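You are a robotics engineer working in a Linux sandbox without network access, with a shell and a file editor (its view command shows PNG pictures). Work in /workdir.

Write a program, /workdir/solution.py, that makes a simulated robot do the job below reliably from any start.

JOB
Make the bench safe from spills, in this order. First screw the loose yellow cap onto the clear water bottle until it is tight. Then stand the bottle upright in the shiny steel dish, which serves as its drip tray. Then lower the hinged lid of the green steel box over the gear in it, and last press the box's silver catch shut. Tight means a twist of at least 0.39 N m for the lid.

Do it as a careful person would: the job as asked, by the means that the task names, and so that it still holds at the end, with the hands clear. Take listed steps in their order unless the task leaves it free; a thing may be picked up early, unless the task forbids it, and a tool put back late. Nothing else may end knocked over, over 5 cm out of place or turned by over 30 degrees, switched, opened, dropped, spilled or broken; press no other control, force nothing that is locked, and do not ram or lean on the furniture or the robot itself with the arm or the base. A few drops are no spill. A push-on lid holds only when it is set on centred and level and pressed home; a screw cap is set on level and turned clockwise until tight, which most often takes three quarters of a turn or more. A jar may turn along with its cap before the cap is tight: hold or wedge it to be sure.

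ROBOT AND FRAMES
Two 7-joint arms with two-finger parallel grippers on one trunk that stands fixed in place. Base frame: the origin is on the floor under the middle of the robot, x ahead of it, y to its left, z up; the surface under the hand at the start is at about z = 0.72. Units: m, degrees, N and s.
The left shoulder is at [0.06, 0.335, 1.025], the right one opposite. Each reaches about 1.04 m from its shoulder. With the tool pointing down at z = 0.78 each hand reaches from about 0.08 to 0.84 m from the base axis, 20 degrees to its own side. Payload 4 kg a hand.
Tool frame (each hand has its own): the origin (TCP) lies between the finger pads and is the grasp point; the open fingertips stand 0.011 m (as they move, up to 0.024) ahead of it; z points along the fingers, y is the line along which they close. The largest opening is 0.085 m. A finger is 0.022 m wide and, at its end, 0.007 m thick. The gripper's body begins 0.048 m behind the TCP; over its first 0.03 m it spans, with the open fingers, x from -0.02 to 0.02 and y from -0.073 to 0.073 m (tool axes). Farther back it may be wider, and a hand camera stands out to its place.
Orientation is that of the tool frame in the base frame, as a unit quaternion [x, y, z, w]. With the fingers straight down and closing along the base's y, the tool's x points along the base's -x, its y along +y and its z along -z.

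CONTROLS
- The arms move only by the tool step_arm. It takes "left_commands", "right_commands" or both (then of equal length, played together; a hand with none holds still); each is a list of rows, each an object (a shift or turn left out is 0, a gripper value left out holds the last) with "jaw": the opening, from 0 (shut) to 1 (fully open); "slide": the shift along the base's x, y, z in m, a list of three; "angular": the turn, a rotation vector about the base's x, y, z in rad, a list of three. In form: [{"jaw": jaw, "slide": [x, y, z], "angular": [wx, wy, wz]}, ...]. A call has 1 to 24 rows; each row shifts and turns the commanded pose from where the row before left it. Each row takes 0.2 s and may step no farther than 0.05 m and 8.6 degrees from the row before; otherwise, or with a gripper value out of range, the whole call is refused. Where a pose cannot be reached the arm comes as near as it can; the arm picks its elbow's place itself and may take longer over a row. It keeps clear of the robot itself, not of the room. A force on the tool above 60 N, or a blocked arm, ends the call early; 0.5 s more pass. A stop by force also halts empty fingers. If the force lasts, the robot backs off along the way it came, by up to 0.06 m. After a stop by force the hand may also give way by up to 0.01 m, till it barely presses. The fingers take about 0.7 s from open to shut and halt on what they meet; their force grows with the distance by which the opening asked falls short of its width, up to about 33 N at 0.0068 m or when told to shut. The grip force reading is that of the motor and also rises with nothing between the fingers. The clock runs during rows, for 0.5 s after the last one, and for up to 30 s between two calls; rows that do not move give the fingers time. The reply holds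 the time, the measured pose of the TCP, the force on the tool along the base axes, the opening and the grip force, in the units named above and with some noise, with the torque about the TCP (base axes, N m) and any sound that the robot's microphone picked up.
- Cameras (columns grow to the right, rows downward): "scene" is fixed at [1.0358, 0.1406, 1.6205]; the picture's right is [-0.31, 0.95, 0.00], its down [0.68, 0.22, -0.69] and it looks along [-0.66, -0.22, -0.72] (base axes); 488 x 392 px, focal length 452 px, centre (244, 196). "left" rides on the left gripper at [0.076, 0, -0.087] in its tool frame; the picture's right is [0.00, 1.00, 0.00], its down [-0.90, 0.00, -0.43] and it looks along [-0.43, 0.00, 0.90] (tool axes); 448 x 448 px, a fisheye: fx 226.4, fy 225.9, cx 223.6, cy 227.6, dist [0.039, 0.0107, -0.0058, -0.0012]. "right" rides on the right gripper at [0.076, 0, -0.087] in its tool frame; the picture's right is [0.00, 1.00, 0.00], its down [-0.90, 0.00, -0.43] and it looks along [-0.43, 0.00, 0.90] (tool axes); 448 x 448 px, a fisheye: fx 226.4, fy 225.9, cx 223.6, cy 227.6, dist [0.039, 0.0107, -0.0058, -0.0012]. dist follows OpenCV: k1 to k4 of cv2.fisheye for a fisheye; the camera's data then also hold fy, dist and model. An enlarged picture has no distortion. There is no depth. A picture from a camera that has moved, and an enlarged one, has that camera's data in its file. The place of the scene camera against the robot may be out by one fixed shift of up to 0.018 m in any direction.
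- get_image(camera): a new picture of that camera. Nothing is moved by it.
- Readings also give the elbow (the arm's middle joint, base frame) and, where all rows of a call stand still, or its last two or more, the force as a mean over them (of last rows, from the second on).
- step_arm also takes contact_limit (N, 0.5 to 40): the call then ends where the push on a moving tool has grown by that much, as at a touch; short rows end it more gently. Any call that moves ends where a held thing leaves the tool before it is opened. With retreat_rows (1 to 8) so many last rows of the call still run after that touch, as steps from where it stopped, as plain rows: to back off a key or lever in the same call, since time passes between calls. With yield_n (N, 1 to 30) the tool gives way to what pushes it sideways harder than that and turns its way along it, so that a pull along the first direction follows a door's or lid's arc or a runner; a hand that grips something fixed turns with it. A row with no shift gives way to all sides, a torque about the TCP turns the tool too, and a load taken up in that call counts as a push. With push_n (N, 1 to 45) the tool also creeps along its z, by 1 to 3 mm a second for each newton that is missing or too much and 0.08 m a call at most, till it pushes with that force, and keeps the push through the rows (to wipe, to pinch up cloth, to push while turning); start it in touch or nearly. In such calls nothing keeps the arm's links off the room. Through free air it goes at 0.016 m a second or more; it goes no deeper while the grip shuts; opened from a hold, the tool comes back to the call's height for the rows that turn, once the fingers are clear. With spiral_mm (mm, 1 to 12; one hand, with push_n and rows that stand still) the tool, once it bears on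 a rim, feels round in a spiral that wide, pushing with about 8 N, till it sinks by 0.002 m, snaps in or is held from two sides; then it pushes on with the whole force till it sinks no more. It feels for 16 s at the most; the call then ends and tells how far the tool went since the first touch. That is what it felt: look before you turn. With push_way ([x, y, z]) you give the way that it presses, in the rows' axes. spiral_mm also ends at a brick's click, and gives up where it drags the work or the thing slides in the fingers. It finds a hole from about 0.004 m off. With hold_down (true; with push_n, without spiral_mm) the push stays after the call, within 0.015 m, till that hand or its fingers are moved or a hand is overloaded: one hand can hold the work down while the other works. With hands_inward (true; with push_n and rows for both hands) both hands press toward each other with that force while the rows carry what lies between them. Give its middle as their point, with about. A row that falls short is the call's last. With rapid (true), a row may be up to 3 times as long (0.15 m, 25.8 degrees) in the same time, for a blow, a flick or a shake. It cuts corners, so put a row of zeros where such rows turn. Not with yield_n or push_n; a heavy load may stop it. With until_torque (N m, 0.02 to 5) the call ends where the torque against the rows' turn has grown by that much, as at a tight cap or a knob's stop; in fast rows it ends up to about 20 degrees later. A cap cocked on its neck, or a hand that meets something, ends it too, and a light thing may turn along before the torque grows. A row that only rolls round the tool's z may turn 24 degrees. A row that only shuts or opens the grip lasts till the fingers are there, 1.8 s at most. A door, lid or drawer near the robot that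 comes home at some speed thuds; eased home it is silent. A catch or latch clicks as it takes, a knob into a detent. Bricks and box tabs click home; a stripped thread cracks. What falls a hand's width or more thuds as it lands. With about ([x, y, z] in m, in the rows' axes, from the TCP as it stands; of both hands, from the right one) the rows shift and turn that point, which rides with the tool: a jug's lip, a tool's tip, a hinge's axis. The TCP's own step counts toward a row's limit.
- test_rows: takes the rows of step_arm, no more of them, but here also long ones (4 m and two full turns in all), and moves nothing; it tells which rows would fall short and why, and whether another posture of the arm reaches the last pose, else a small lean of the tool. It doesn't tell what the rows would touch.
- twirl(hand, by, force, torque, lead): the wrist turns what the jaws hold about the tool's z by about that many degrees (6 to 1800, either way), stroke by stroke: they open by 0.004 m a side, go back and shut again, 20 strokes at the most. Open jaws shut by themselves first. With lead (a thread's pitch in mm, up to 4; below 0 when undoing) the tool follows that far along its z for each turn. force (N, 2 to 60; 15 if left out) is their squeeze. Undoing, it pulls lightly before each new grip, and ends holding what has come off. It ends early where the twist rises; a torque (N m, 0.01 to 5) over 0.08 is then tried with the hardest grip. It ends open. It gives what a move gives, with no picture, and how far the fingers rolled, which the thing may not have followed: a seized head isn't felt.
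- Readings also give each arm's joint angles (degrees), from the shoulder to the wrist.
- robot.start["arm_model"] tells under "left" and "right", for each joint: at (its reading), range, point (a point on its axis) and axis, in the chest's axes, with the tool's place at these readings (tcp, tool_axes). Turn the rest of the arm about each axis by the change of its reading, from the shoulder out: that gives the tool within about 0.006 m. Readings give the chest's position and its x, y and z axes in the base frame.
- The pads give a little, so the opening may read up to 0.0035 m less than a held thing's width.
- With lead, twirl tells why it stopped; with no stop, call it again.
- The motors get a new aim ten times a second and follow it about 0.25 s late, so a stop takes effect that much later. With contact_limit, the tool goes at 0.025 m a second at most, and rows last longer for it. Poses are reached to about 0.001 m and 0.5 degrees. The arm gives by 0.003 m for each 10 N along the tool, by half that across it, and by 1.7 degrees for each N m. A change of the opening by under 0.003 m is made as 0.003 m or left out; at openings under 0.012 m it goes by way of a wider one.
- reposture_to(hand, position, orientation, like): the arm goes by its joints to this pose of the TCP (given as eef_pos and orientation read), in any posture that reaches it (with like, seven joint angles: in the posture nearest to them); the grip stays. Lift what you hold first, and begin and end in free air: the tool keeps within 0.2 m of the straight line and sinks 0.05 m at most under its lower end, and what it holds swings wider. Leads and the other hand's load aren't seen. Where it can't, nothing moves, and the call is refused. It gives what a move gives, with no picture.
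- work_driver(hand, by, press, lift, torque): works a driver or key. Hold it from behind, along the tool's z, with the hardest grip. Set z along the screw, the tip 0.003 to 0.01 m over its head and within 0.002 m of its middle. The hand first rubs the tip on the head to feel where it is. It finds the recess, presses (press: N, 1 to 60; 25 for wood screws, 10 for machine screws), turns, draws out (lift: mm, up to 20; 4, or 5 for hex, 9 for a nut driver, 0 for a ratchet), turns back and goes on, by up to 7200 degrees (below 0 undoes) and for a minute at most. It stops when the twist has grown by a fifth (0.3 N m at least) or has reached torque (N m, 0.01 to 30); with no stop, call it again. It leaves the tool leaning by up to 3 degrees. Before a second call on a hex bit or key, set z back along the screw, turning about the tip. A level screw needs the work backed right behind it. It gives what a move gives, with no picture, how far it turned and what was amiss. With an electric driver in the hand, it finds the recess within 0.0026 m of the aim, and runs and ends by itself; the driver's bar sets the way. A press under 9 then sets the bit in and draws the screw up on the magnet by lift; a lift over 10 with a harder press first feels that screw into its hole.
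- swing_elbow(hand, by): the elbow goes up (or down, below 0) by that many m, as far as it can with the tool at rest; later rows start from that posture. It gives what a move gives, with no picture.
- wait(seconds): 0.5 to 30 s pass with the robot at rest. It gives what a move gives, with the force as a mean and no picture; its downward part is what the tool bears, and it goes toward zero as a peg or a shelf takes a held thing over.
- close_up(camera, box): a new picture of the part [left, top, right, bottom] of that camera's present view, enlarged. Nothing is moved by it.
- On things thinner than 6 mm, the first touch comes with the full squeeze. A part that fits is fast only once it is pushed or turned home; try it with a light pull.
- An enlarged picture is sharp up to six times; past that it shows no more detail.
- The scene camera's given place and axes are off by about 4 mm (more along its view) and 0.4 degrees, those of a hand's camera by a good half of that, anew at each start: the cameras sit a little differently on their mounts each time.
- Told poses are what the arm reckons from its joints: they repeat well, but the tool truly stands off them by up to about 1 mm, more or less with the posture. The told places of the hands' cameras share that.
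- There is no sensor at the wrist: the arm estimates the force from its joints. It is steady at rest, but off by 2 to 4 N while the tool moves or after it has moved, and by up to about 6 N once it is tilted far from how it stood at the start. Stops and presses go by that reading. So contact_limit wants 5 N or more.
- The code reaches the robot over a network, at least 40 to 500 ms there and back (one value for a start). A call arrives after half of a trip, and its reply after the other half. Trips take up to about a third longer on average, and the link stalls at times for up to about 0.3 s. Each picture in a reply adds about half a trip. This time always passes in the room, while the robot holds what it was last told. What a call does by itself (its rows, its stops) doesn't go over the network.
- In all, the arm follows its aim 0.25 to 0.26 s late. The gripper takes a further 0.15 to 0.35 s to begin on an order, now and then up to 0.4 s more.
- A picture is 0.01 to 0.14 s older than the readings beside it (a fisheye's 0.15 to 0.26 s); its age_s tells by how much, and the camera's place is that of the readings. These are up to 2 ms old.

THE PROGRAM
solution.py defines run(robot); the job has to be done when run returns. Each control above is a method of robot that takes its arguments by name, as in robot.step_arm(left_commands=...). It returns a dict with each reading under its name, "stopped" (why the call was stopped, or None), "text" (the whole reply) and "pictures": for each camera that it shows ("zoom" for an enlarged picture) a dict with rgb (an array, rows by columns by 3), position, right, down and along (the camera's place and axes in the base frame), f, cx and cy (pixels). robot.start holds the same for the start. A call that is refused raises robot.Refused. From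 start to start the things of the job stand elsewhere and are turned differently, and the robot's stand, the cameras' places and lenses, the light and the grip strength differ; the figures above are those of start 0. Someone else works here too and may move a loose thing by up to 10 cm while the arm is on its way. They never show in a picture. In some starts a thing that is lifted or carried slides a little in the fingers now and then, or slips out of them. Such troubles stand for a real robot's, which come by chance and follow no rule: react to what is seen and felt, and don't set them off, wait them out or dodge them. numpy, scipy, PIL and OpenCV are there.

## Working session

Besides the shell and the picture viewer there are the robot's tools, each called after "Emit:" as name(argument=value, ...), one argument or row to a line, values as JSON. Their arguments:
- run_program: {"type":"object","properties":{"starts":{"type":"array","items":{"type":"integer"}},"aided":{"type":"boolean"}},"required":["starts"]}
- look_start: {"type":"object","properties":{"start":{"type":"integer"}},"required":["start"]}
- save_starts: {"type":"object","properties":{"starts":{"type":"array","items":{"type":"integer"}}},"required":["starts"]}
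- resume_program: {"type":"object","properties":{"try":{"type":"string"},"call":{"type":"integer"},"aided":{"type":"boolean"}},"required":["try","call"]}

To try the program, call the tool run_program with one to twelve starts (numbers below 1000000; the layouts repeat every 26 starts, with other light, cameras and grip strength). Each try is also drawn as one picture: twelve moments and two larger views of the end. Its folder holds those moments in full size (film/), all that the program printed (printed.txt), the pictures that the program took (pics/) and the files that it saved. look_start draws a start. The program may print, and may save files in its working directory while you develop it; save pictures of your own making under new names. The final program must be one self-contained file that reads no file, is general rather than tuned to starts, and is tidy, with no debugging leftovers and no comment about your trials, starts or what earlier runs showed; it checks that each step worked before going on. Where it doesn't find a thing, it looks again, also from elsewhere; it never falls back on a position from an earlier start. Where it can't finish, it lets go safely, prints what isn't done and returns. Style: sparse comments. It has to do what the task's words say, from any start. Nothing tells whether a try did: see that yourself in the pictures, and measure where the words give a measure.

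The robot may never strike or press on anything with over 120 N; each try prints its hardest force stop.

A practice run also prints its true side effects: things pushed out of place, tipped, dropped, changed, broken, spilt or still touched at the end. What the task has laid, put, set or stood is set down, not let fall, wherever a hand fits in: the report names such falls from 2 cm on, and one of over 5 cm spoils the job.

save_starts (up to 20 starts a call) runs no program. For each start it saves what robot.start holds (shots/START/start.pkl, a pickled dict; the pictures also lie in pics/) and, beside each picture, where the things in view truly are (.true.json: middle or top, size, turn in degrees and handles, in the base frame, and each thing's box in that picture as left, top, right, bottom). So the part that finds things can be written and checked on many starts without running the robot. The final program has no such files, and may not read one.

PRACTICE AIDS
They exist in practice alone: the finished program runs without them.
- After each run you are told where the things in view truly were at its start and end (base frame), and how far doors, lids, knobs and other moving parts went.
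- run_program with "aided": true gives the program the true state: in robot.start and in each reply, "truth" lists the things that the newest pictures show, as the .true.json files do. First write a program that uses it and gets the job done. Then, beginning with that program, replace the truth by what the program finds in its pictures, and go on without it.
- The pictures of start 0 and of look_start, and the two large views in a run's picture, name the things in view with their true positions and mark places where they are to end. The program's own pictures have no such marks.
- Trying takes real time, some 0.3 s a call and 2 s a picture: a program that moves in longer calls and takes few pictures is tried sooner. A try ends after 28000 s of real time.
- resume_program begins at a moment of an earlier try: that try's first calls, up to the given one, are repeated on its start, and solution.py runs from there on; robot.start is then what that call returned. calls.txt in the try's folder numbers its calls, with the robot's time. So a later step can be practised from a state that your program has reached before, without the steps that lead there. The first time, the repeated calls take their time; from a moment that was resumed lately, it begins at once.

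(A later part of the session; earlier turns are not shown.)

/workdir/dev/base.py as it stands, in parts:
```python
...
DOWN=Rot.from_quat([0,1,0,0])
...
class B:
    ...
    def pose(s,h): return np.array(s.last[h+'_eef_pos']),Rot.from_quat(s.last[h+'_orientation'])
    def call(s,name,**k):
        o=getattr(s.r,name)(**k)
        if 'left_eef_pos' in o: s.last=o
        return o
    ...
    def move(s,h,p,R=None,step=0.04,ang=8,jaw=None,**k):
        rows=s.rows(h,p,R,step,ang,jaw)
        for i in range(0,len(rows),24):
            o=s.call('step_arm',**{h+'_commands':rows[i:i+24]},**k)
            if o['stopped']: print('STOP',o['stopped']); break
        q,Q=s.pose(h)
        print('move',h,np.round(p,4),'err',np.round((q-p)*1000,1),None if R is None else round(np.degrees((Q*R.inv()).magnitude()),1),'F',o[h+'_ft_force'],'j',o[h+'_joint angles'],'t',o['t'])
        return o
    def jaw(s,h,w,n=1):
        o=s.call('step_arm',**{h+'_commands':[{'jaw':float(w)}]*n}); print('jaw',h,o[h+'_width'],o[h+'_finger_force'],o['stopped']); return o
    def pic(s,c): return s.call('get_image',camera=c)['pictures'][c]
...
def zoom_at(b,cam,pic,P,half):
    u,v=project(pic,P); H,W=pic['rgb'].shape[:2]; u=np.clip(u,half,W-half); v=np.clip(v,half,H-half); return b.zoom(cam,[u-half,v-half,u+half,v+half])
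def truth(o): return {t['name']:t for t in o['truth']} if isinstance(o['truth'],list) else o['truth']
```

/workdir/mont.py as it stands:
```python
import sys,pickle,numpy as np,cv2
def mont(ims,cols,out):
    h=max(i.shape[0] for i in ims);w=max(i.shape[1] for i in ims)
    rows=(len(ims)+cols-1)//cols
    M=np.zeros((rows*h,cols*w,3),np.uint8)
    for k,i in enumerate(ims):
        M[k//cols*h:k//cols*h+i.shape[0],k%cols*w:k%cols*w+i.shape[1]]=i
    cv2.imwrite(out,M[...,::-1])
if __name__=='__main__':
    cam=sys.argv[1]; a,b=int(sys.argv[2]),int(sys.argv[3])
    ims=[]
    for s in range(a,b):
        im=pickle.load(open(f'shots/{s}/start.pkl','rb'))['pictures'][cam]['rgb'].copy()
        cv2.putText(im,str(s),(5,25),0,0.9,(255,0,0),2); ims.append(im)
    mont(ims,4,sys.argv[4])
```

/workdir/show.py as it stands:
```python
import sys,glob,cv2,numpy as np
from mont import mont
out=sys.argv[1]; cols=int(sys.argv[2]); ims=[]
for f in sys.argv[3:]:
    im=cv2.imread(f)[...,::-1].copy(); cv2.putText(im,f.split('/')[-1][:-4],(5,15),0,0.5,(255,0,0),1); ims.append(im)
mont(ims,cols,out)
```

Emit:
run_program(
  starts=[0],
  aided=true,
)

```text
start 0: the program ran to its end; ended at 33 s after 23 calls; force stops 0; side effects: none; picture: runs/006_start0/film.png
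truly, at the start (base frame, m): water bottle middle [0.72, -0.247, 0.826], turned 32.0 degrees; steel parts dish middle [0.468, -0.406, 0.741], turned -169.0 degrees; battery box lid middle [0.596, 0.201, 0.87], turned to 105.0 degrees (shut 0.0, open 105.0); battery box catch middle [0.403, 0.196, 0.799], turned to 90.0 degrees (shut 0.0, open 90.0); green steel battery box middle [0.484, 0.2, 0.757], turned -90.0 degrees; power bank middle [0.492, 0.14, 0.731], turned -90.0 degrees; black dual charger middle [0.488, 0.25, 0.739], turned -90.0 degrees; lid middle [0.47, -0.05, 0.726], turned -90.0 degrees; green flight battery middle [0.651, 0.112, 0.733], turned -2.0 degrees; blue flight battery middle [0.651, 0.178, 0.733], turned 3.0 degrees; orange flight battery middle [0.651, 0.048, 0.733], turned 1.0 degrees
truly, at the end (base frame, m): water bottle middle [0.72, -0.247, 0.826], turned 32.0 degrees; steel parts dish middle [0.468, -0.406, 0.741], turned -169.0 degrees; battery box lid middle [0.488, 0.201, 0.792], turned to -0.0 degrees (shut 0.0, open 105.0); battery box catch middle [0.403, 0.196, 0.799], turned to 90.0 degrees (shut 0.0, open 90.0); green steel battery box middle [0.484, 0.2, 0.757], turned -90.0 degrees; sponge middle [0.635, 0.3, 0.736]; mug middle [0.635, 0.41, 0.767], turned 30.0 degrees; blue flight battery middle [0.651, 0.178, 0.733], turned 3.0 degrees; green flight battery middle [0.651, 0.112, 0.733], turned -2.0 degrees; orange flight battery middle [0.651, 0.048, 0.733], turned 1.0 degrees; blue battery lead middle [0.723, 0.188, 0.728]; lid middle [0.47, -0.05, 0.726], turned -90.0 degrees; green battery lead middle [0.724, 0.116, 0.728]; power supply plug middle [0.762, 0.241, 0.724], turned -164.0 degrees; purple flight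 battery middle [0.651, -0.018, 0.733], turned -4.0 degrees; blue battery plug middle [0.787, 0.186, 0.724], turned -100.0 degrees
truly, parts that move: battery box lid turns from 0 (shut) to 105 (open) degrees: 105 at the start, -0 to 105 on the way, -0 at the end; battery box catch turns from 0 (shut) to 90 (open) degrees: 90 at the start, 90 to 90 on the way, 90 at the end; dual charger current roller turns from 0 (shut) to 360 (open) degrees: -0 at the start, -0 to -0 on the way, -0 at the end
2  1.019 ] err [-0.2  0.3  0.2] 0.3 F [0.7, 1.0, 0.0] j [1.6, 37.1, -10.9, 59.5, 6.7, 84.2, 78.7] t 3.1

right_finger_force: 0.1
right_joint angles: [-33.5, 19.0, -70.7, 89.0, 18.0, 84.7, 142.1]
right_elbow: [0.1639, -0.4098, 1.4249]
left joints allow a turn about the tool's z of: [110.0, -280.0]
chest position: [-0.0002, -0.0001, 1.0247]
chest axes: [[1.0, 0.0, 0.0], [0.0, 1.0, 0.0], [0.0, 0.0, 1.0]]
move left [0.6093 0.262  0.964 ] err [0.3 0.3 0.5] 0.3 F [0.5, 1.7, 0.3] j [0.8, 37.4, -11.3, 69.3, 6.9, 73.9, 78.3] t 4.8
move left [0.5793 0.262  0.9673] err [-0.3 -0.3 -0.4] 0.3 F [1.8, -0.7, -0.1] j [0.4, 33.2, -11.8, 76.4, 6.5, 71.0, 77.6] t 7.4
95 (98.3, 90.0) []
move left [0.5487 0.262  0.9673] err [0.6 0.  0.7] 0.3 F [0.3, -0.2, -0.8] j [0.4, 29.5, -12.1, 82.6, 6.6, 68.7, 76.7] t 11.7
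85 (88.3, 90.0) []
move left [0.5187 0.262  0.962 ] err [-0.8 -0.1  0.5] 0.3 F [-0.3, 0.6, 0.4] j [0.0, 25.9, -12.6, 89.6, 6.3, 65.2, 76.0] t 16.1
75 (64.6, 90.0) []
move left [0.49   0.262  0.9516] err [-0.2 -0.1 -0.5] 0.3 F [0.7, -0.3, -0.1] j [-0.7, 23.1, -13.1, 96.5, 5.6, 60.9, 75.8] t 20.4
65 (54.0, 90.0) []
move left [0.4636 0.262  0.9364] err [-0.   0.2  0.2] 0.2 F [0.5, -0.3, -0.7] j [-0.3, 21.3, -13.3, 102.5, 6.0, 56.9, 74.6] t 24.8
55 (-0.0, 90.0) ['heard: thud']
move left [0.4538 0.2621 0.9865] err [-0.1 -0.5 -0.1] 0.2 F [0.4, 0.0, -1.8] j [-1.0, 16.7, -14.0, 98.9, 4.6, 65.0, 75.5] t 29.4
t: 29.4
left_eef_pos: [0.4537, 0.2616, 0.9864]
left_orientation: [0.708, -0.707, -0.001, -0.001]
left_ft_force: [0.4, 0.0, -1.8]
left_ft_torque: [-0.01, 0.06, -0.06]
left_width: 0.0432
left_finger_force: 0.0
left_joint angles: [-1.0, 16.7, -14.0, 98.9, 4.6, 65.0, 75.5]
left_elbow: [0.1788, 0.338, 1.4279]
right_eef_pos: [0.4075, -0.2131, 1.0885]
right_orientation: [0.0, 1.0, 0.0, 0.0]
right_ft_force: [-0.5, 0.5, -0.1]
right_ft_torque: [-0.05, -0.1, 0.03]
right_width: 0.0851
right_finger_force: 0.0
right_joint angles: [-33.5, 19.0, -70.7, 89.0, 18.0, 84.8, 142.1]
right_elbow: [0.1639, -0.4101, 1.4251]
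left joints allow a turn about the tool's z of: [160.0, -320.0]
chest position: [-0.0002, -0.0001, 1.0247]
chest axes: [[1.0, 0.0, 0.0], [0.0, 1.0, 0.0], [0.0, 0.0, 1.0]]
, -0.1]
right_ft_torque: [-0.05, -0.1, 0.02]
right_width: 0.0851
right_finger_force: 0.1
right_joint angles: [-33.5, 19.0, -70.7, 89.0, 18.0, 84.8, 142.1]
right_elbow: [0.1639, -0.4101, 1.4251]
chest position: [-0.0002, -0.0001, 1.0247]
chest axes: [[1.0, 0.0, 0.0], [0.0, 1.0, 0.0], [0.0, 0.0, 1.0]]
(-0.0, 90.0)
```

```bash
cd /workdir; cat >> dev/base.py <<'E'
def side(yaw,pitch): return Rot.from_euler('z',yaw,degrees=True)*Rot.from_euler('y',pitch-90,degrees=True)*DOWN
def down(yaw): return side(yaw,90)
def extra(o):
    skip=('t:','left_','right_','chest','left joints','right joints')
    return [l for l in o['text'].split('\n') if not l.startswith(skip)]
def tr(b,*names):
    o=b.call('get_image',camera='scene'); T=truth(o)
    for n in names: print('   TRUE',T.get(n))
    return T
def hold_yaw(p,pitch=30,want=0.5):
    sh=np.array([0.06,-0.335]); d=np.array(p[:2])-sh; L=0.31*np.cos(np.radians(pitch)); D=np.linalg.norm(d)
    c=np.clip((D*D+L*L-want**2)/(2*D*L),-0.3,np.cos(np.radians(35)))
    return np.degrees(np.arctan2(d[1],d[0])+np.arccos(c))
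E
cat > dev/e3.py <<'E'
def run(robot):
    b=B(robot); T=truth(robot.start)
    bot=np.array(T['water bottle']['centre']); cap=np.array(T['lid']['centre'])
    # cap
    R=down(0)
    b.move('right',[0.45,-0.4,1.1],DOWN)
    b.move('left',[cap[0],cap[1],0.9],R,jaw=0.6)
    b.move('left',[cap[0],cap[1],0.76],R)
    b.move('left',[cap[0],cap[1],0.745],R,step=0.005)
    o=b.jaw('left',0.0); print(extra(o))
    b.pic('left')
    b.move('left',[cap[0],cap[1],0.85],R)
    p=b.pic('left'); zoom_at(b,'left',p,b.pose('left')[0]+[0,0,-0.015],50)
    b.move('left',[cap[0]-0.03,cap[1]+0.2,1.05],R)
    # bottle
    yaw=hold_yaw(bot); R=side(yaw,30); z=R.apply([0,0,1]); h=np.array([z[0],z[1],0]); h/=np.linalg.norm(h)
    g=np.array([bot[0],bot[1],0.835])
    print('yaw',yaw)
    o=b.call('reposture_to',hand='right',position=(g-0.11*h+[0,0,0.17]).tolist(),orientation=R.as_quat().tolist(),like=[-45,58,-25,100,-45,50,-42]); print(o['text'])
    b.move('right',g-0.11*h,R)
    b.pic('right')
    b.move('right',g,R,step=0.02)
    b.pic('right')
    o=b.jaw('right',0.0); print(extra(o))
    b.pic('right'); tr(b,'water bottle')
    b.move('right',g+[0,0,0.012],R,step=0.005)
    o=b.call('wait',seconds=0.6); print(o['right_ft_force'])
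    w=np.array([0.47,-0.06,0.835]); R=side(hold_yaw(w),30)
    b.move('right',w+[0,0,0.012],R,step=0.015,ang=3)
    o=b.call('wait',seconds=0.6); print(o['right_ft_force'])
    b.move('right',w,R,step=0.003)
    o=b.call('wait',seconds=0.6); print(o['right_ft_force'])
    T=tr(b,'water bottle','lid')
    bot=np.array(T['water bottle']['centre'])
    b.move('left',[bot[0],bot[1],1.0],down(0))
    p=b.pic('left'); zoom_at(b,'left',p,[bot[0],bot[1],0.93],60)
    b.move('left',[bot[0],bot[1],0.965],down(0),step=0.01)
    p=b.pic('left'); zoom_at(b,'left',p,[bot[0],bot[1],0.935],60)
    tr(b,'water bottle','lid')
E
cat dev/base.py dev/e3.py > solution.py
```

```text
(no output)
```

Emit:
run_program(
  starts=[0],
  aided=true,
)

```text
start 0: the program ran to its end; ended at 56 s after 32 calls; force stops 0; side effects: water bottle is still touched; water bottle/cap is still touched; picture: runs/007_start0/film.png
truly, at the start (base frame, m): water bottle middle [0.72, -0.247, 0.826], turned 32.0 degrees; steel parts dish middle [0.468, -0.406, 0.741], turned -169.0 degrees; battery box lid middle [0.596, 0.201, 0.87], turned to 105.0 degrees (shut 0.0, open 105.0); battery box catch middle [0.403, 0.196, 0.799], turned to 90.0 degrees (shut 0.0, open 90.0); green steel battery box middle [0.484, 0.2, 0.757], turned -90.0 degrees; power bank middle [0.492, 0.14, 0.731], turned -90.0 degrees; black dual charger middle [0.488, 0.25, 0.739], turned -90.0 degrees; lid middle [0.47, -0.05, 0.726], turned -90.0 degrees; green flight battery middle [0.651, 0.112, 0.733], turned -2.0 degrees; blue flight battery middle [0.651, 0.178, 0.733], turned 3.0 degrees; orange flight battery middle [0.651, 0.048, 0.733], turned 1.0 degrees
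truly, at the end (base frame, m): water bottle middle [0.469, -0.06, 0.826], turned 92.0 degrees; steel parts dish middle [0.468, -0.406, 0.741], turned -169.0 degrees; battery box lid middle [0.596, 0.201, 0.87], turned to 105.0 degrees (shut 0.0, open 105.0); battery box catch middle [0.403, 0.196, 0.799], turned to 90.0 degrees (shut 0.0, open 90.0); lid middle [0.469, -0.06, 0.948], turned -79.0 degrees; purple flight battery middle [0.651, -0.018, 0.733], turned -4.0 degrees; power bank middle [0.492, 0.14, 0.731], turned -90.0 degrees; orange flight battery middle [0.651, 0.048, 0.733], turned 1.0 degrees; green flight battery middle [0.651, 0.112, 0.733], turned -2.0 degrees; green steel battery box middle [0.484, 0.2, 0.757], turned -90.0 degrees; dual charger current roller middle [0.502, 0.212, 0.754], turned to -0.0 degrees (shut 0.0, open 360.0); purple battery lead middle [0.731, -0.017, 0.728]; orange battery lead middle [0.731, 0.056, 0.728]; blue flight battery middle [0.651, 0.178, 0.733], turned 3.0 degrees; black dual charger middle [0.488, 0.25, 0.739], turned -90.0 degrees; green battery lead middle [0.724, 0.116, 0.728]
truly, parts that move: battery box lid turns from 0 (shut) to 105 (open) degrees: 105 at the start, 105 to 105 on the way, 105 at the end; battery box catch turns from 0 (shut) to 90 (open) degrees: 90 at the start, 90 to 90 on the way, 90 at the end; dual charger store key slides from 0 (shut) to 2 (open) mm: -0 at the start, -0 to -0 on the way, -0 at the end; dual charger start key slides from 0 (shut) to 2 (open) mm: -0 at the start, -0 to -0 on the way, -0 at the end; dual charger current roller turns from 0 (shut) to 360 (open) degrees: -0 at the start, -0 to -0 on the way, -0 at the end; dual charger right socket slides from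 0 (shut) to 0 (open) mm: -0 at the start, -0 to -0 on the way, -0 at the end; dual charger left socket slides from 0 (shut) to 0 (open) mm: -0 at the start, -0 to -0 on the way, -0 at the end
 77.9, 143.3] t 16.6
yaw 49.65819032145042
t: 29.8
left_eef_pos: [0.4395, 0.1495, 1.05]
left_orientation: [0.0, 1.0, -0.002, 0.0]
left_ft_force: [0.7, 0.4, -1.9]
left_ft_torque: [-0.03, 0.13, -0.01]
left_width: 0.0317
left_finger_force: 33.1
left_joint angles: [-1.4, 19.5, -37.3, 86.4, 11.8, 78.0, 143.3]
left_elbow: [0.197, 0.3401, 1.423]
right_eef_pos: [0.6488, -0.3307, 1.0055]
right_orientation: [-0.365, 0.786, 0.211, 0.453]
right_ft_force: [3.6, -1.1, -3.2]
right_ft_torque: [0.62, 0.0, 0.38]
right_width: 0.0851
right_finger_force: 0.1
right_joint angles: [-45.5, 37.6, -29.6, 98.4, -60.9, 46.0, -62.1]
right_elbow: [0.2338, -0.5158, 1.3601]
chest position: [-0.0002, -0.0001, 1.0247]
chest axes: [[1.0, 0.0, 0.0], [0.0, 1.0, 0.0], [0.0, 0.0, 1.0]]
move right [ 0.6488 -0.3308  0.835 ] err [-0.2 -0.1 -1. ] 0.1 F [1.1, -0.1, -2.2] j [-47.1, 59.3, -32.5, 102.4, -72.3, 33.3, -32.8] t 31.6
move right [ 0.72  -0.247  0.835] err [0.3 0.6 0.7] 0.4 F [3.4, -2.0, -2.3] j [-34.6, 61.9, -34.7, 94.2, -77.7, 26.2, -36.6] t 34.1
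jaw right 0.0587 32.7 None
[]
   TRUE {'name': 'water bottle', 'centre': [0.72, -0.247, 0.826], 'size': [0.064, 0.064, 0.213], 'yaw': 33.0, 'tilt': 0, 'foot_top_z': [0.72, 0.933]}
move right [ 0.72  -0.247  0.847] err [-0.1 -0.5 -1.4] 0.3 F [1.0, 0.2, -9.5] j [-34.6, 60.5, -34.6, 94.6, -77.3, 26.5, -37.9] t 38.8
[1.0, 0.4, -9.7]
move right [ 0.47  -0.06   0.847] err [0.7 0.4 1.3] 0.3 F [3.9, 1.3, -7.2] j [-15.4, 58.5, -28.9, 94.5, -39.8, 57.3, -45.0] t 45.1
[3.7, 1.5, -7.3]
move right [ 0.47  -0.06   0.835] err [-0.4 -0.2  1.4] 0.3 F [0.7, 1.3, -1.0] j [-15.7, 59.7, -28.8, 95.1, -40.2, 55.9, -43.7] t 48.3
[2.1, 2.2, -0.2]
   TRUE {'name': 'water bottle', 'centre': [0.469, -0.06, 0.827], 'size': [0.064, 0.064, 0.213], 'yaw': 92.0, 'tilt': 0, 'foot_top_z': [0.72, 0.933]}
   TRUE {'name': 'lid', 'centre': [0.44, 0.149, 1.031], 'size': [0.032, 0.032, 0.013], 'yaw': -90.0, 'tilt': 0, 'foot_top_z': [1.024, 1.038]}
move left [ 0.469 -0.06   1.   ] err [ 0.  -0.6 -0.2] 0.2 F [0.4, 0.4, 0.1] j [28.0, 41.3, -34.0, 61.0, 21.8, 83.2, 122.6] t 52.0
move left [ 0.469 -0.06   0.965] err [0.1 1.  0.3] 0.3 F [0.3, 0.1, 0.5] j [27.2, 42.3, -33.7, 65.9, 22.4, 77.7, 121.7] t 54.4
   TRUE {'name': 'water bottle', 'centre': [0.469, -0.06, 0.826], 'size': [0.064, 0.064, 0.213], 'yaw': 92.0, 'tilt': 0, 'foot_top_z': [0.72, 0.933]}
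   TRUE {'name': 'lid', 'centre': [0.469, -0.06, 0.948], 'size': [0.032, 0.032, 0.013], 'yaw': -79.0, 'tilt': 0, 'foot_top_z': [0.941, 0.955]}
```

```bash
cd /workdir; head -12 runs/007_start0/printed.txt; cat runs/007_start0/calls.txt | tr '\n' ';'; python3 show.py pics/a.png 4 $(ls runs/007_start0/pics/*.png | grep -v 000_ | tail -12)
```

```text
move right [ 0.45 -0.4   1.1 ] err [ 0.7  1.6 -0.5] 0.0 F [1.1, 1.9, -0.7] j [-56.1, 24.2, -70.3, 82.2, 22.8, 89.2, 167.2] t 2.4
move left [ 0.47 -0.05  0.9 ] err [0.4 0.4 0.7] 0.0 F [0.1, 2.1, -0.3] j [27.0, 44.5, -30.4, 73.6, 22.6, 67.8, 121.3] t 5.6
move left [ 0.47 -0.05  0.76] err [-0.1  0.3  0.1] 0.1 F [1.0, -1.2, -0.2] j [28.6, 55.2, -26.4, 80.9, 28.3, 50.6, 116.8] t 7.2
move left [ 0.47  -0.05   0.745] err [0.3 0.1 0. ] 0.1 F [0.1, -0.4, -0.5] j [28.9, 56.6, -25.8, 81.0, 28.9, 49.0, 116.4] t 8.8
jaw left 0.0317 32.4 None
[]
move left [ 0.47 -0.05  0.85] err [-0.3 -0.3 -0.8] 0.2 F [-0.2, -0.2, -1.2] j [27.7, 47.9, -28.7, 77.2, 24.1, 61.0, 119.9] t 13.4
move left [0.44 0.15 1.05] err [-1.  -0.7  0. ] 0.3 F [0.8, -0.8, -1.9] j [-1.5, 19.5, -37.4, 86.5, 11.7, 77.9, 143.3] t 16.6
yaw 49.65819032145042
t: 29.8
left_eef_pos: [0.4395, 0.1495, 1.05]
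left_orientation: [0.0, 1.0, -0.002, 0.0]
1 2.4 s step_arm;2 5.6 s step_arm;3 7.2 s step_arm;4 8.8 s step_arm;5 11.5 s step_arm;6 11.8 s get_image;7 13.4 s step_arm;8 13.6 s get_image;9 14.1 s close_up;10 16.6 s step_arm;11 29.8 s reposture_to;12 31.6 s step_arm;13 31.9 s get_image;14 34.1 s step_arm;15 34.3 s get_image;16 36.5 s step_arm;17 36.9 s get_image;18 37.3 s get_image;19 38.8 s step_arm;20 40.1 s wait;21 45.1 s step_arm;22 46.5 s wait;23 48.3 s step_arm;24 49.6 s wait;25 49.9 s get_image;26 52.0 s step_arm;27 52.3 s get_image;28 52.7 s close_up;29 54.4 s step_arm;30 54.7 s get_image;31 55.1 s close_up;32 55.6 s get_image;
```

View /workdir/pics/a.png

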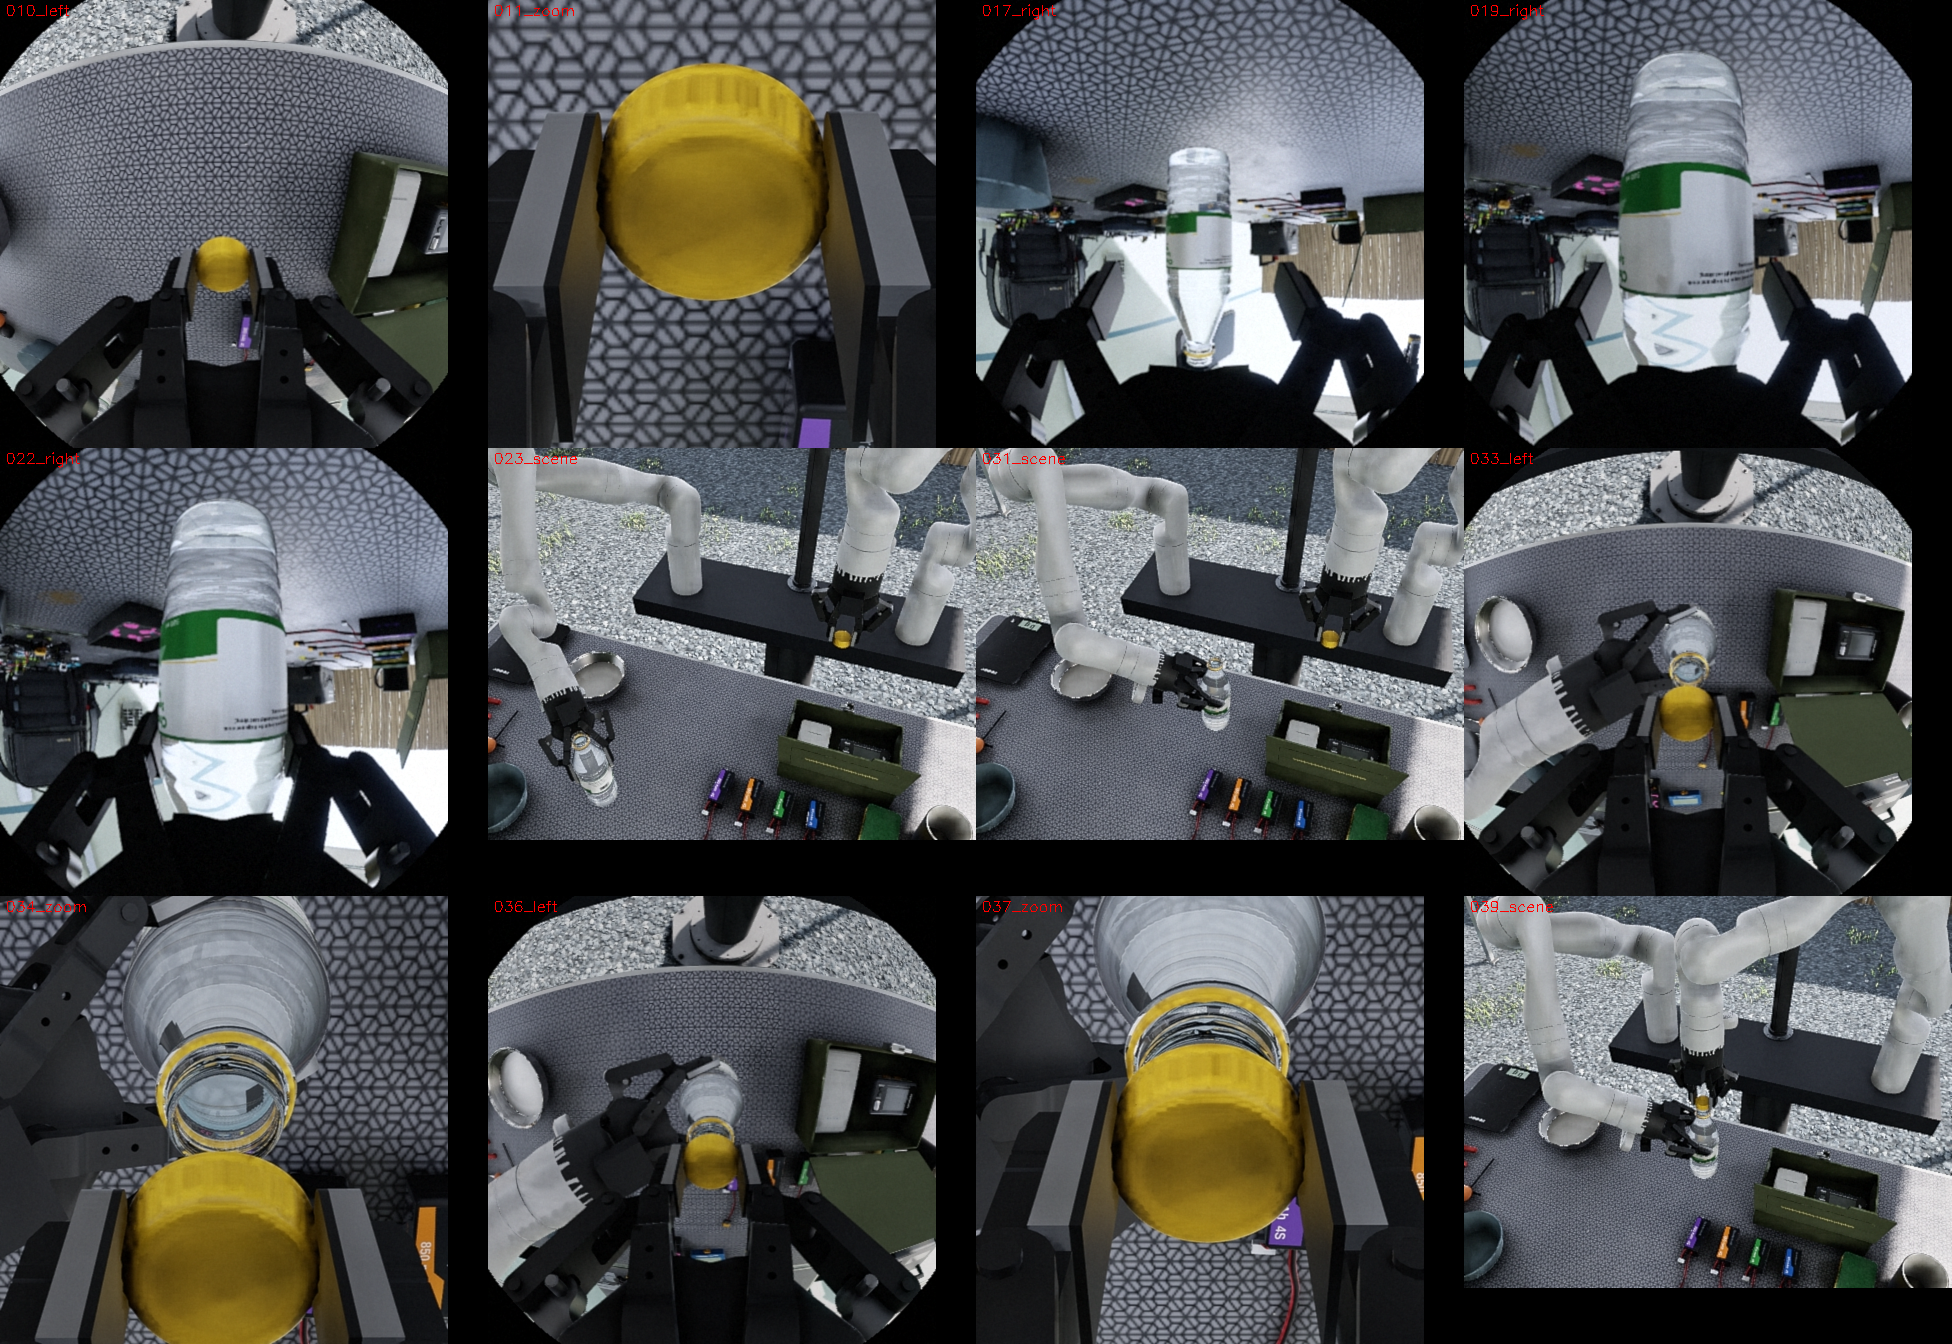

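```bash
cd /workdir; cat > dev/e4.py <<'E'
def run(robot):
    b=B(robot)
    o=b.move('left',[0.469,-0.06,0.965],down(0))
    o=b.move('left',[0.469,-0.06,0.935],down(0),step=0.002,contact_limit=6); print(extra(o))
    o=b.call('wait',seconds=0.6); print(o['left_ft_force'],o['left_eef_pos'])
    tr(b,'water bottle','lid')
    p=b.pic('left'); zoom_at(b,'left',p,[0.469,-0.06,0.93],50)
    for i in range(3):
        o=b.call('twirl',hand='left',by=360,force=20,torque=0.55,lead=3); print(o['text'])
        tr(b,'water bottle','lid')
        p=b.pic('left'); zoom_at(b,'left',p,[0.469,-0.06,0.93],50)
        if 'twist' in o['text'] or 'torque' in ' '.join(extra(o)): break
E
cat dev/base.py dev/e4.py > solution.py
```

```text
(no output)
```

Emit:
resume_program(
  try="007_start0",
  call=32,
  aided=true,
)

```text
start 0: the program ran to its end; ended at 102 s after 10 calls; force stops 0; side effects: water bottle is still touched; picture: runs/008_start0/film.png
truly, at the start (base frame, m): water bottle middle [0.72, -0.247, 0.826], turned 32.0 degrees; steel parts dish middle [0.468, -0.406, 0.741], turned -169.0 degrees; battery box lid middle [0.596, 0.201, 0.87], turned to 105.0 degrees (shut 0.0, open 105.0); battery box catch middle [0.403, 0.196, 0.799], turned to 90.0 degrees (shut 0.0, open 90.0); green steel battery box middle [0.484, 0.2, 0.757], turned -90.0 degrees; power bank middle [0.492, 0.14, 0.731], turned -90.0 degrees; black dual charger middle [0.488, 0.25, 0.739], turned -90.0 degrees; lid middle [0.47, -0.05, 0.726], turned -90.0 degrees; green flight battery middle [0.651, 0.112, 0.733], turned -2.0 degrees; blue flight battery middle [0.651, 0.178, 0.733], turned 3.0 degrees; orange flight battery middle [0.651, 0.048, 0.733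], turned 1.0 degrees
truly, at the end (base frame, m): water bottle middle [0.469, -0.061, 0.827], turned 93.0 degrees; steel parts dish middle [0.468, -0.406, 0.741], turned -169.0 degrees; battery box lid middle [0.596, 0.201, 0.87], turned to 105.0 degrees (shut 0.0, open 105.0); battery box catch middle [0.403, 0.196, 0.799], turned to 90.0 degrees (shut 0.0, open 90.0); lid middle [0.469, -0.061, 0.93], turned 13.0 degrees; purple flight battery middle [0.651, -0.018, 0.733], turned -4.0 degrees; power bank middle [0.492, 0.14, 0.731], turned -90.0 degrees; orange flight battery middle [0.651, 0.048, 0.733], turned 1.0 degrees; green flight battery middle [0.651, 0.112, 0.733], turned -2.0 degrees; green steel battery box middle [0.484, 0.2, 0.757], turned -90.0 degrees; purple battery lead middle [0.731, -0.017, 0.728]; orange battery lead middle [0.731, 0.056, 0.728]; blue flight battery middle [0.651, 0.178, 0.733], turned 3.0 degrees; black dual charger middle [0.488, 0.25, 0.739], turned -90.0 degrees; green battery lead middle [0.724, 0.116, 0.728]; purple battery plug middle [0.793, -0.028, 0.724], turned -107.0 degrees
truly, parts that move: battery box lid turns from 0 (shut) to 105 (open) degrees: 105 at the start, 105 to 105 on the way, 105 at the end; battery box catch turns from 0 (shut) to 90 (open) degrees: 90 at the start, 90 to 90 on the way, 90 at the end; dual charger current roller turns from 0 (shut) to 360 (open) degrees: -0 at the start, -0 to -0 on the way, -0 at the end
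move left [ 0.469 -0.06   0.965] err [ 0.5 -0.2 -0.8] 0.4 F [0.5, 0.3, 0.5] j [27.7, 42.8, -33.5, 65.0, 22.6, 78.5, 121.6] t 56.7
STOP stopped in row 11 (left hand): the force on the tool changed by as much as was asked; the commanded pose now lies on the row's line, as far along as the tool got
move left [ 0.469 -0.06   0.935] err [ 0.5 -0.2 15.6] 0.3 F [-0.4, 1.2, -0.1] j [27.5, 43.4, -33.4, 66.8, 22.9, 76.3, 121.2] t 59.7
["stopped in row 11 (left hand): the force on the tool changed by as much as was asked; the commanded pose now lies on the row's line, as far along as the tool got"]
[0.0, 0.8, -0.5] [0.4695, -0.0603, 0.9507]
   TRUE {'name': 'water bottle', 'centre': [0.469, -0.06, 0.827], 'size': [0.064, 0.064, 0.213], 'yaw': 92.0, 'tilt': 0, 'foot_top_z': [0.72, 0.933]}
   TRUE {'name': 'lid', 'centre': [0.469, -0.061, 0.933], 'size': [0.032, 0.032, 0.013], 'yaw': -79.0, 'tilt': 0, 'foot_top_z': [0.926, 0.94]}
t: 101.0
left_eef_pos: [0.4701, -0.0597, 0.9482]
left_orientation: [0.722, -0.692, -0.002, -0.001]
left_ft_force: [-1.1, -0.6, 0.5]
left_mean force: [-1.28, -0.59, 0.51]
left_ft_torque: [0.12, -0.23, -0.02]
left_width: 0.0472
left_finger_force: 0.0
left_joint angles: [36.2, 40.3, -14.2, 67.4, 9.5, 73.6, 37.6]
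left_elbow: [0.2819, 0.174, 1.3471]
right_eef_pos: [0.4697, -0.0607, 0.8364]
right_orientation: [0.706, -0.5, -0.408, -0.29]
right_ft_force: [2.3, 2.1, -4.3]
right_mean force: [2.5, 2.07, -4.4]
right_ft_torque: [0.04, 0.11, 0.41]
right_width: 0.0587
right_finger_force: 32.0
right_joint angles: [-15.7, 59.8, -28.7, 94.9, -40.1, 56.2, -43.7]
right_elbow: [0.4069, -0.4342, 1.2387]
chest position: [-0.0001, -0.0001, 1.0247]
chest axes: [[1.0, 0.0, -0.0001], [0.0, 1.0, 0.0], [0.0001, 0.0, 1.0]]
fingers rolled: 243.0
strokes: 4
stopped: the twist at the wrist rose to the torque asked for
   TRUE {'name': 'water bottle', 'centre': [0.469, -0.061, 0.827], 'size': [0.064, 0.064, 0.213], 'yaw': 93.0, 'tilt': 0, 'foot_top_z': [0.72, 0.933]}
   TRUE {'name': 'lid', 'centre': [0.469, -0.061, 0.93], 'size': [0.032, 0.032, 0.013], 'yaw': 13.0, 'tilt': 0, 'foot_top_z': [0.924, 0.937]}
```

```bash
cd /workdir; cat runs/008_start0/calls.txt | tail -12 | tr '\n' ';'; cat > dev/e5.py <<'E'
def run(robot):
    b=B(robot)
    o=b.call('wait',seconds=0.6); print('zero',o['left_ft_torque'],o['right_ft_torque'])
    b.jaw('left',0)
    for i in range(14):
        o=b.call('step_arm',left_commands=[{'angular':[0,0,-np.radians(2.5)]}]*1+[{}]*3)
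        yaw=np.degrees((b.pose('left')[1]*DOWN.inv()).as_rotvec()[2])
        print(i,round(yaw,1),o['left_ft_torque'],o['right_ft_torque'],o['left_ft_force'],o['left_width'],extra(o))
        if i%3==1: tr(b,'lid','water bottle')
    b.jaw('left',0.6)
    tr(b,'lid','water bottle')
    b.move('left',b.pose('left')[0]+[0,0,0.04])
    p=b.pic('left'); zoom_at(b,'left',p,[0.469,-0.06,0.93],40)
E
cat dev/base.py dev/e5.py > solution.py
```

```text
31 55.1 s close_up;32 55.6 s get_image;33 56.7 s step_arm;34 59.7 s step_arm;35 61.1 s wait;36 61.4 s get_image;37 61.9 s get_image;38 62.5 s close_up;39 101.0 s twirl;40 101.2 s get_image;41 101.6 s get_image;42 102.0 s close_up;
```

Emit:
resume_program(
  try="008_start0",
  call=42,
  aided=true,
)

```text
start 0: the program ran to its end; ended at 134 s after 26 calls; force stops 0; side effects: water bottle is still touched; picture: runs/009_start0/film.png
truly, at the start (base frame, m): water bottle middle [0.72, -0.247, 0.826], turned 32.0 degrees; steel parts dish middle [0.468, -0.406, 0.741], turned -169.0 degrees; battery box lid middle [0.596, 0.201, 0.87], turned to 105.0 degrees (shut 0.0, open 105.0); battery box catch middle [0.403, 0.196, 0.799], turned to 90.0 degrees (shut 0.0, open 90.0); green steel battery box middle [0.484, 0.2, 0.757], turned -90.0 degrees; power bank middle [0.492, 0.14, 0.731], turned -90.0 degrees; black dual charger middle [0.488, 0.25, 0.739], turned -90.0 degrees; lid middle [0.47, -0.05, 0.726], turned -90.0 degrees; green flight battery middle [0.651, 0.112, 0.733], turned -2.0 degrees; blue flight battery middle [0.651, 0.178, 0.733], turned 3.0 degrees; orange flight battery middle [0.651, 0.048, 0.733], turned 1.0 degrees
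truly, at the end (base frame, m): water bottle middle [0.469, -0.061, 0.827], turned 93.0 degrees; steel parts dish middle [0.468, -0.406, 0.741], turned -169.0 degrees; battery box lid middle [0.596, 0.201, 0.87], turned to 105.0 degrees (shut 0.0, open 105.0); battery box catch middle [0.403, 0.196, 0.799], turned to 90.0 degrees (shut 0.0, open 90.0); lid middle [0.469, -0.061, 0.93], turned 11.0 degrees; purple flight battery middle [0.651, -0.018, 0.733], turned -4.0 degrees; power bank middle [0.492, 0.14, 0.731], turned -90.0 degrees; orange flight battery middle [0.651, 0.048, 0.733], turned 1.0 degrees; green flight battery middle [0.651, 0.112, 0.733], turned -2.0 degrees; green steel battery box middle [0.484, 0.2, 0.757], turned -90.0 degrees; purple battery lead middle [0.731, -0.017, 0.728]; orange battery lead middle [0.731, 0.056, 0.728]; blue flight battery middle [0.651, 0.178, 0.733], turned 3.0 degrees; black dual charger middle [0.488, 0.25, 0.739], turned -90.0 degrees; green battery lead middle [0.724, 0.116, 0.728]; purple battery plug middle [0.793, -0.028, 0.724], turned -107.0 degrees
truly, parts that move: battery box lid turns from 0 (shut) to 105 (open) degrees: 105 at the start, 105 to 105 on the way, 105 at the end; battery box catch turns from 0 (shut) to 90 (open) degrees: 90 at the start, 90 to 90 on the way, 90 at the end; dual charger current roller turns from 0 (shut) to 360 (open) degrees: -0 at the start, -0 to -0 on the way, -0 at the end
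.06, 0.85] [0.13, 0.12, -0.23] [-1.5, -0.2, -1.1] 0.0314 []
3 84.4 [0.03, -0.19, 0.98] [0.2, 0.33, -0.22] [0.0, 0.2, -1.5] 0.0314 []
4 82.0 [0.05, -0.08, 1.01] [-0.01, 0.06, -0.49] [-0.4, 0.3, -1.3] 0.0314 []
   TRUE {'name': 'lid', 'centre': [0.47, -0.061, 0.93], 'size': [0.032, 0.032, 0.013], 'yaw': 10.0, 'tilt': 0, 'foot_top_z': [0.924, 0.937]}
   TRUE {'name': 'water bottle', 'centre': [0.47, -0.061, 0.827], 'size': [0.064, 0.064, 0.213], 'yaw': 93.0, 'tilt': 0, 'foot_top_z': [0.72, 0.933]}
5 79.1 [0.05, 0.14, 0.87] [-0.01, -0.01, -0.38] [-0.1, 0.1, -1.3] 0.0317 []
6 76.8 [0.04, -0.13, 0.8] [0.0, 0.01, -0.35] [-1.2, 0.0, -0.2] 0.0317 []
7 74.0 [0.01, -0.13, 0.81] [0.05, 0.06, -0.33] [-0.9, 0.2, -0.2] 0.0317 []
   TRUE {'name': 'lid', 'centre': [0.47, -0.061, 0.93], 'size': [0.032, 0.032, 0.013], 'yaw': 10.0, 'tilt': 0, 'foot_top_z': [0.923, 0.937]}
   TRUE {'name': 'water bottle', 'centre': [0.47, -0.061, 0.827], 'size': [0.064, 0.064, 0.213], 'yaw': 93.0, 'tilt': 0, 'foot_top_z': [0.72, 0.933]}
8 71.8 [-0.07, 0.02, 0.74] [0.01, 0.03, -0.33] [-0.1, 0.3, 0.0] 0.0317 []
9 69.1 [-0.07, -0.03, 0.74] [0.02, 0.0, -0.32] [-0.6, 0.7, -0.2] 0.0314 []
10 66.2 [0.07, -0.03, 0.49] [-0.02, 0.16, 0.33] [0.0, 0.5, -0.9] 0.0314 []
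   TRUE {'name': 'lid', 'centre': [0.47, -0.061, 0.93], 'size': [0.032, 0.032, 0.013], 'yaw': 10.0, 'tilt': 0, 'foot_top_z': [0.924, 0.937]}
   TRUE {'name': 'water bottle', 'centre': [0.47, -0.061, 0.827], 'size': [0.064, 0.064, 0.213], 'yaw': 93.0, 'tilt': 0, 'foot_top_z': [0.72, 0.933]}
11 63.9 [0.07, -0.03, 0.73] [0.09, 0.11, -0.04] [-0.5, -0.1, -0.2] 0.0314 []
12 61.6 [0.09, 0.01, 0.76] [0.09, 0.1, -0.14] [-0.8, 0.1, -0.8] 0.0314 []
13 59.1 [0.13, -0.16, 0.8] [0.22, 0.2, -0.13] [-2.0, -0.6, -1.4] 0.0314 []
   TRUE {'name': 'lid', 'centre': [0.47, -0.061, 0.93], 'size': [0.032, 0.032, 0.013], 'yaw': 10.0, 'tilt': 0, 'foot_top_z': [0.923, 0.937]}
   TRUE {'name': 'water bottle', 'centre': [0.47, -0.061, 0.827], 'size': [0.064, 0.064, 0.213], 'yaw': 92.0, 'tilt': 0, 'foot_top_z': [0.72, 0.933]}
jaw left 0.0512 0.1 None
   TRUE {'name': 'lid', 'centre': [0.469, -0.061, 0.93], 'size': [0.032, 0.032, 0.013], 'yaw': 11.0, 'tilt': 0, 'foot_top_z': [0.924, 0.937]}
   TRUE {'name': 'water bottle', 'centre': [0.469, -0.061, 0.827], 'size': [0.064, 0.064, 0.213], 'yaw': 93.0, 'tilt': 0, 'foot_top_z': [0.72, 0.933]}
move left [ 0.4706 -0.0595  0.9887] err [-1.  -0.2  0.3] None F [1.1, 0.0, -1.3] j [32.4, 39.8, -23.1, 62.5, 14.6, 80.5, 69.5] t 132.5
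```

```bash
cd /workdir; head -9 runs/009_start0/printed.txt; python3 show.py pics/a.png 4 $(ls runs/008_start0/pics/*zoom.png | tail -2)  $(ls runs/009_start0/pics/*.png | tail -2)
```

```text
zero [0.13, -0.22, -0.02] [0.06, 0.1, 0.39]
jaw left 0.0314 32.6 None
0 91.1 [0.05, -0.26, 0.5] [0.2, 0.16, 0.05] [-2.6, -0.7, 0.4] 0.0314 []
1 89.0 [0.06, -0.15, 0.68] [0.24, 0.18, -0.17] [-2.1, -0.3, -0.5] 0.0314 []
   TRUE {'name': 'lid', 'centre': [0.47, -0.061, 0.93], 'size': [0.032, 0.032, 0.013], 'yaw': 10.0, 'tilt': 0, 'foot_top_z': [0.924, 0.937]}
   TRUE {'name': 'water bottle', 'centre': [0.47, -0.061, 0.827], 'size': [0.064, 0.064, 0.213], 'yaw': 92.0, 'tilt': 0, 'foot_top_z': [0.72, 0.933]}
2 86.5 [0.03, 0.06, 0.85] [0.13, 0.12, -0.23] [-1.5, -0.2, -1.1] 0.0314 []
3 84.4 [0.03, -0.19, 0.98] [0.2, 0.33, -0.22] [0.0, 0.2, -1.5] 0.0314 []
4 82.0 [0.05, -0.08, 1.01] [-0.01, 0.06, -0.49] [-0.4, 0.3, -1.3] 0.0314 []
```

View /workdir/pics/a.png

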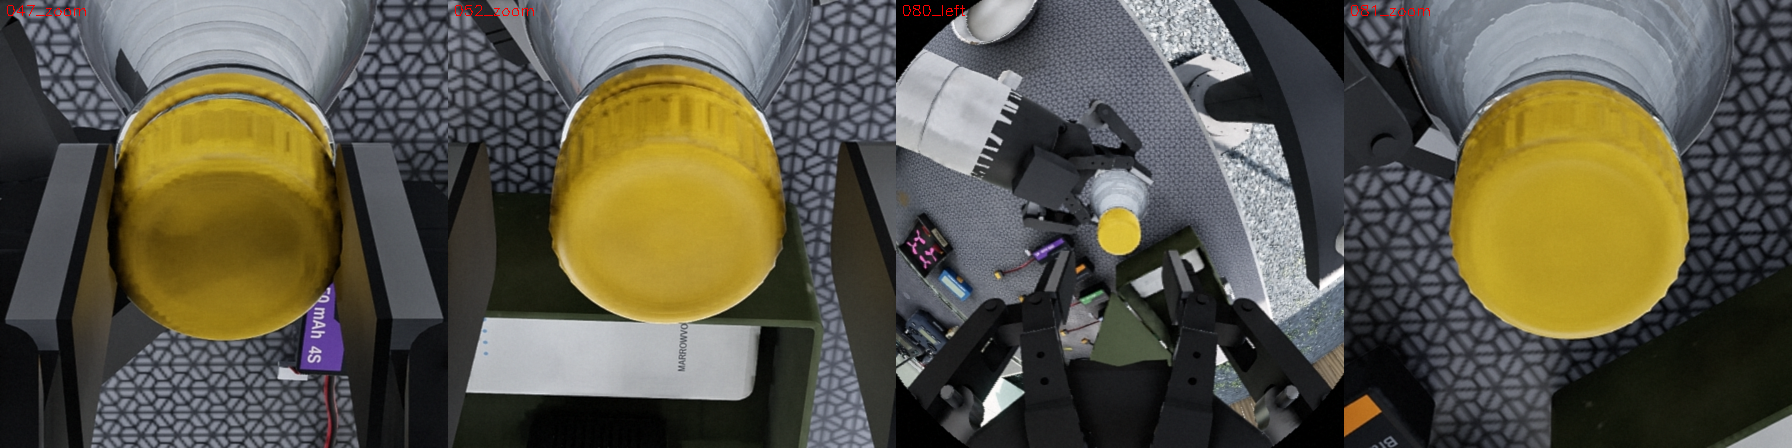

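```bash
cd /workdir; cat > dev/e6.py <<'E'
def run(robot):
    b=B(robot)
    c=np.array([0.469,-0.0595])
    for d in [(0.0015,0),(0.003,0),(0.005,0),(0,0.003),(-0.003,0),(0,0)]:
        p=c+d
        b.move('left',[*p,0.967],down(0)); b.move('left',[*p,0.967],down(0))
        tr(b,'lid')
        o=b.move('left',[*p,0.945],down(0),step=0.002,contact_limit=6)
        o=b.call('wait',seconds=0.6); print(d,'==>',o['left_ft_force'],o['left_eef_pos'],extra(o))
        tr(b,'water bottle','lid')
        o=b.move('left',[*p,0.967],down(0),step=0.004)
E
cat dev/base.py dev/e6.py > solution.py
```

```text
(no output)
```

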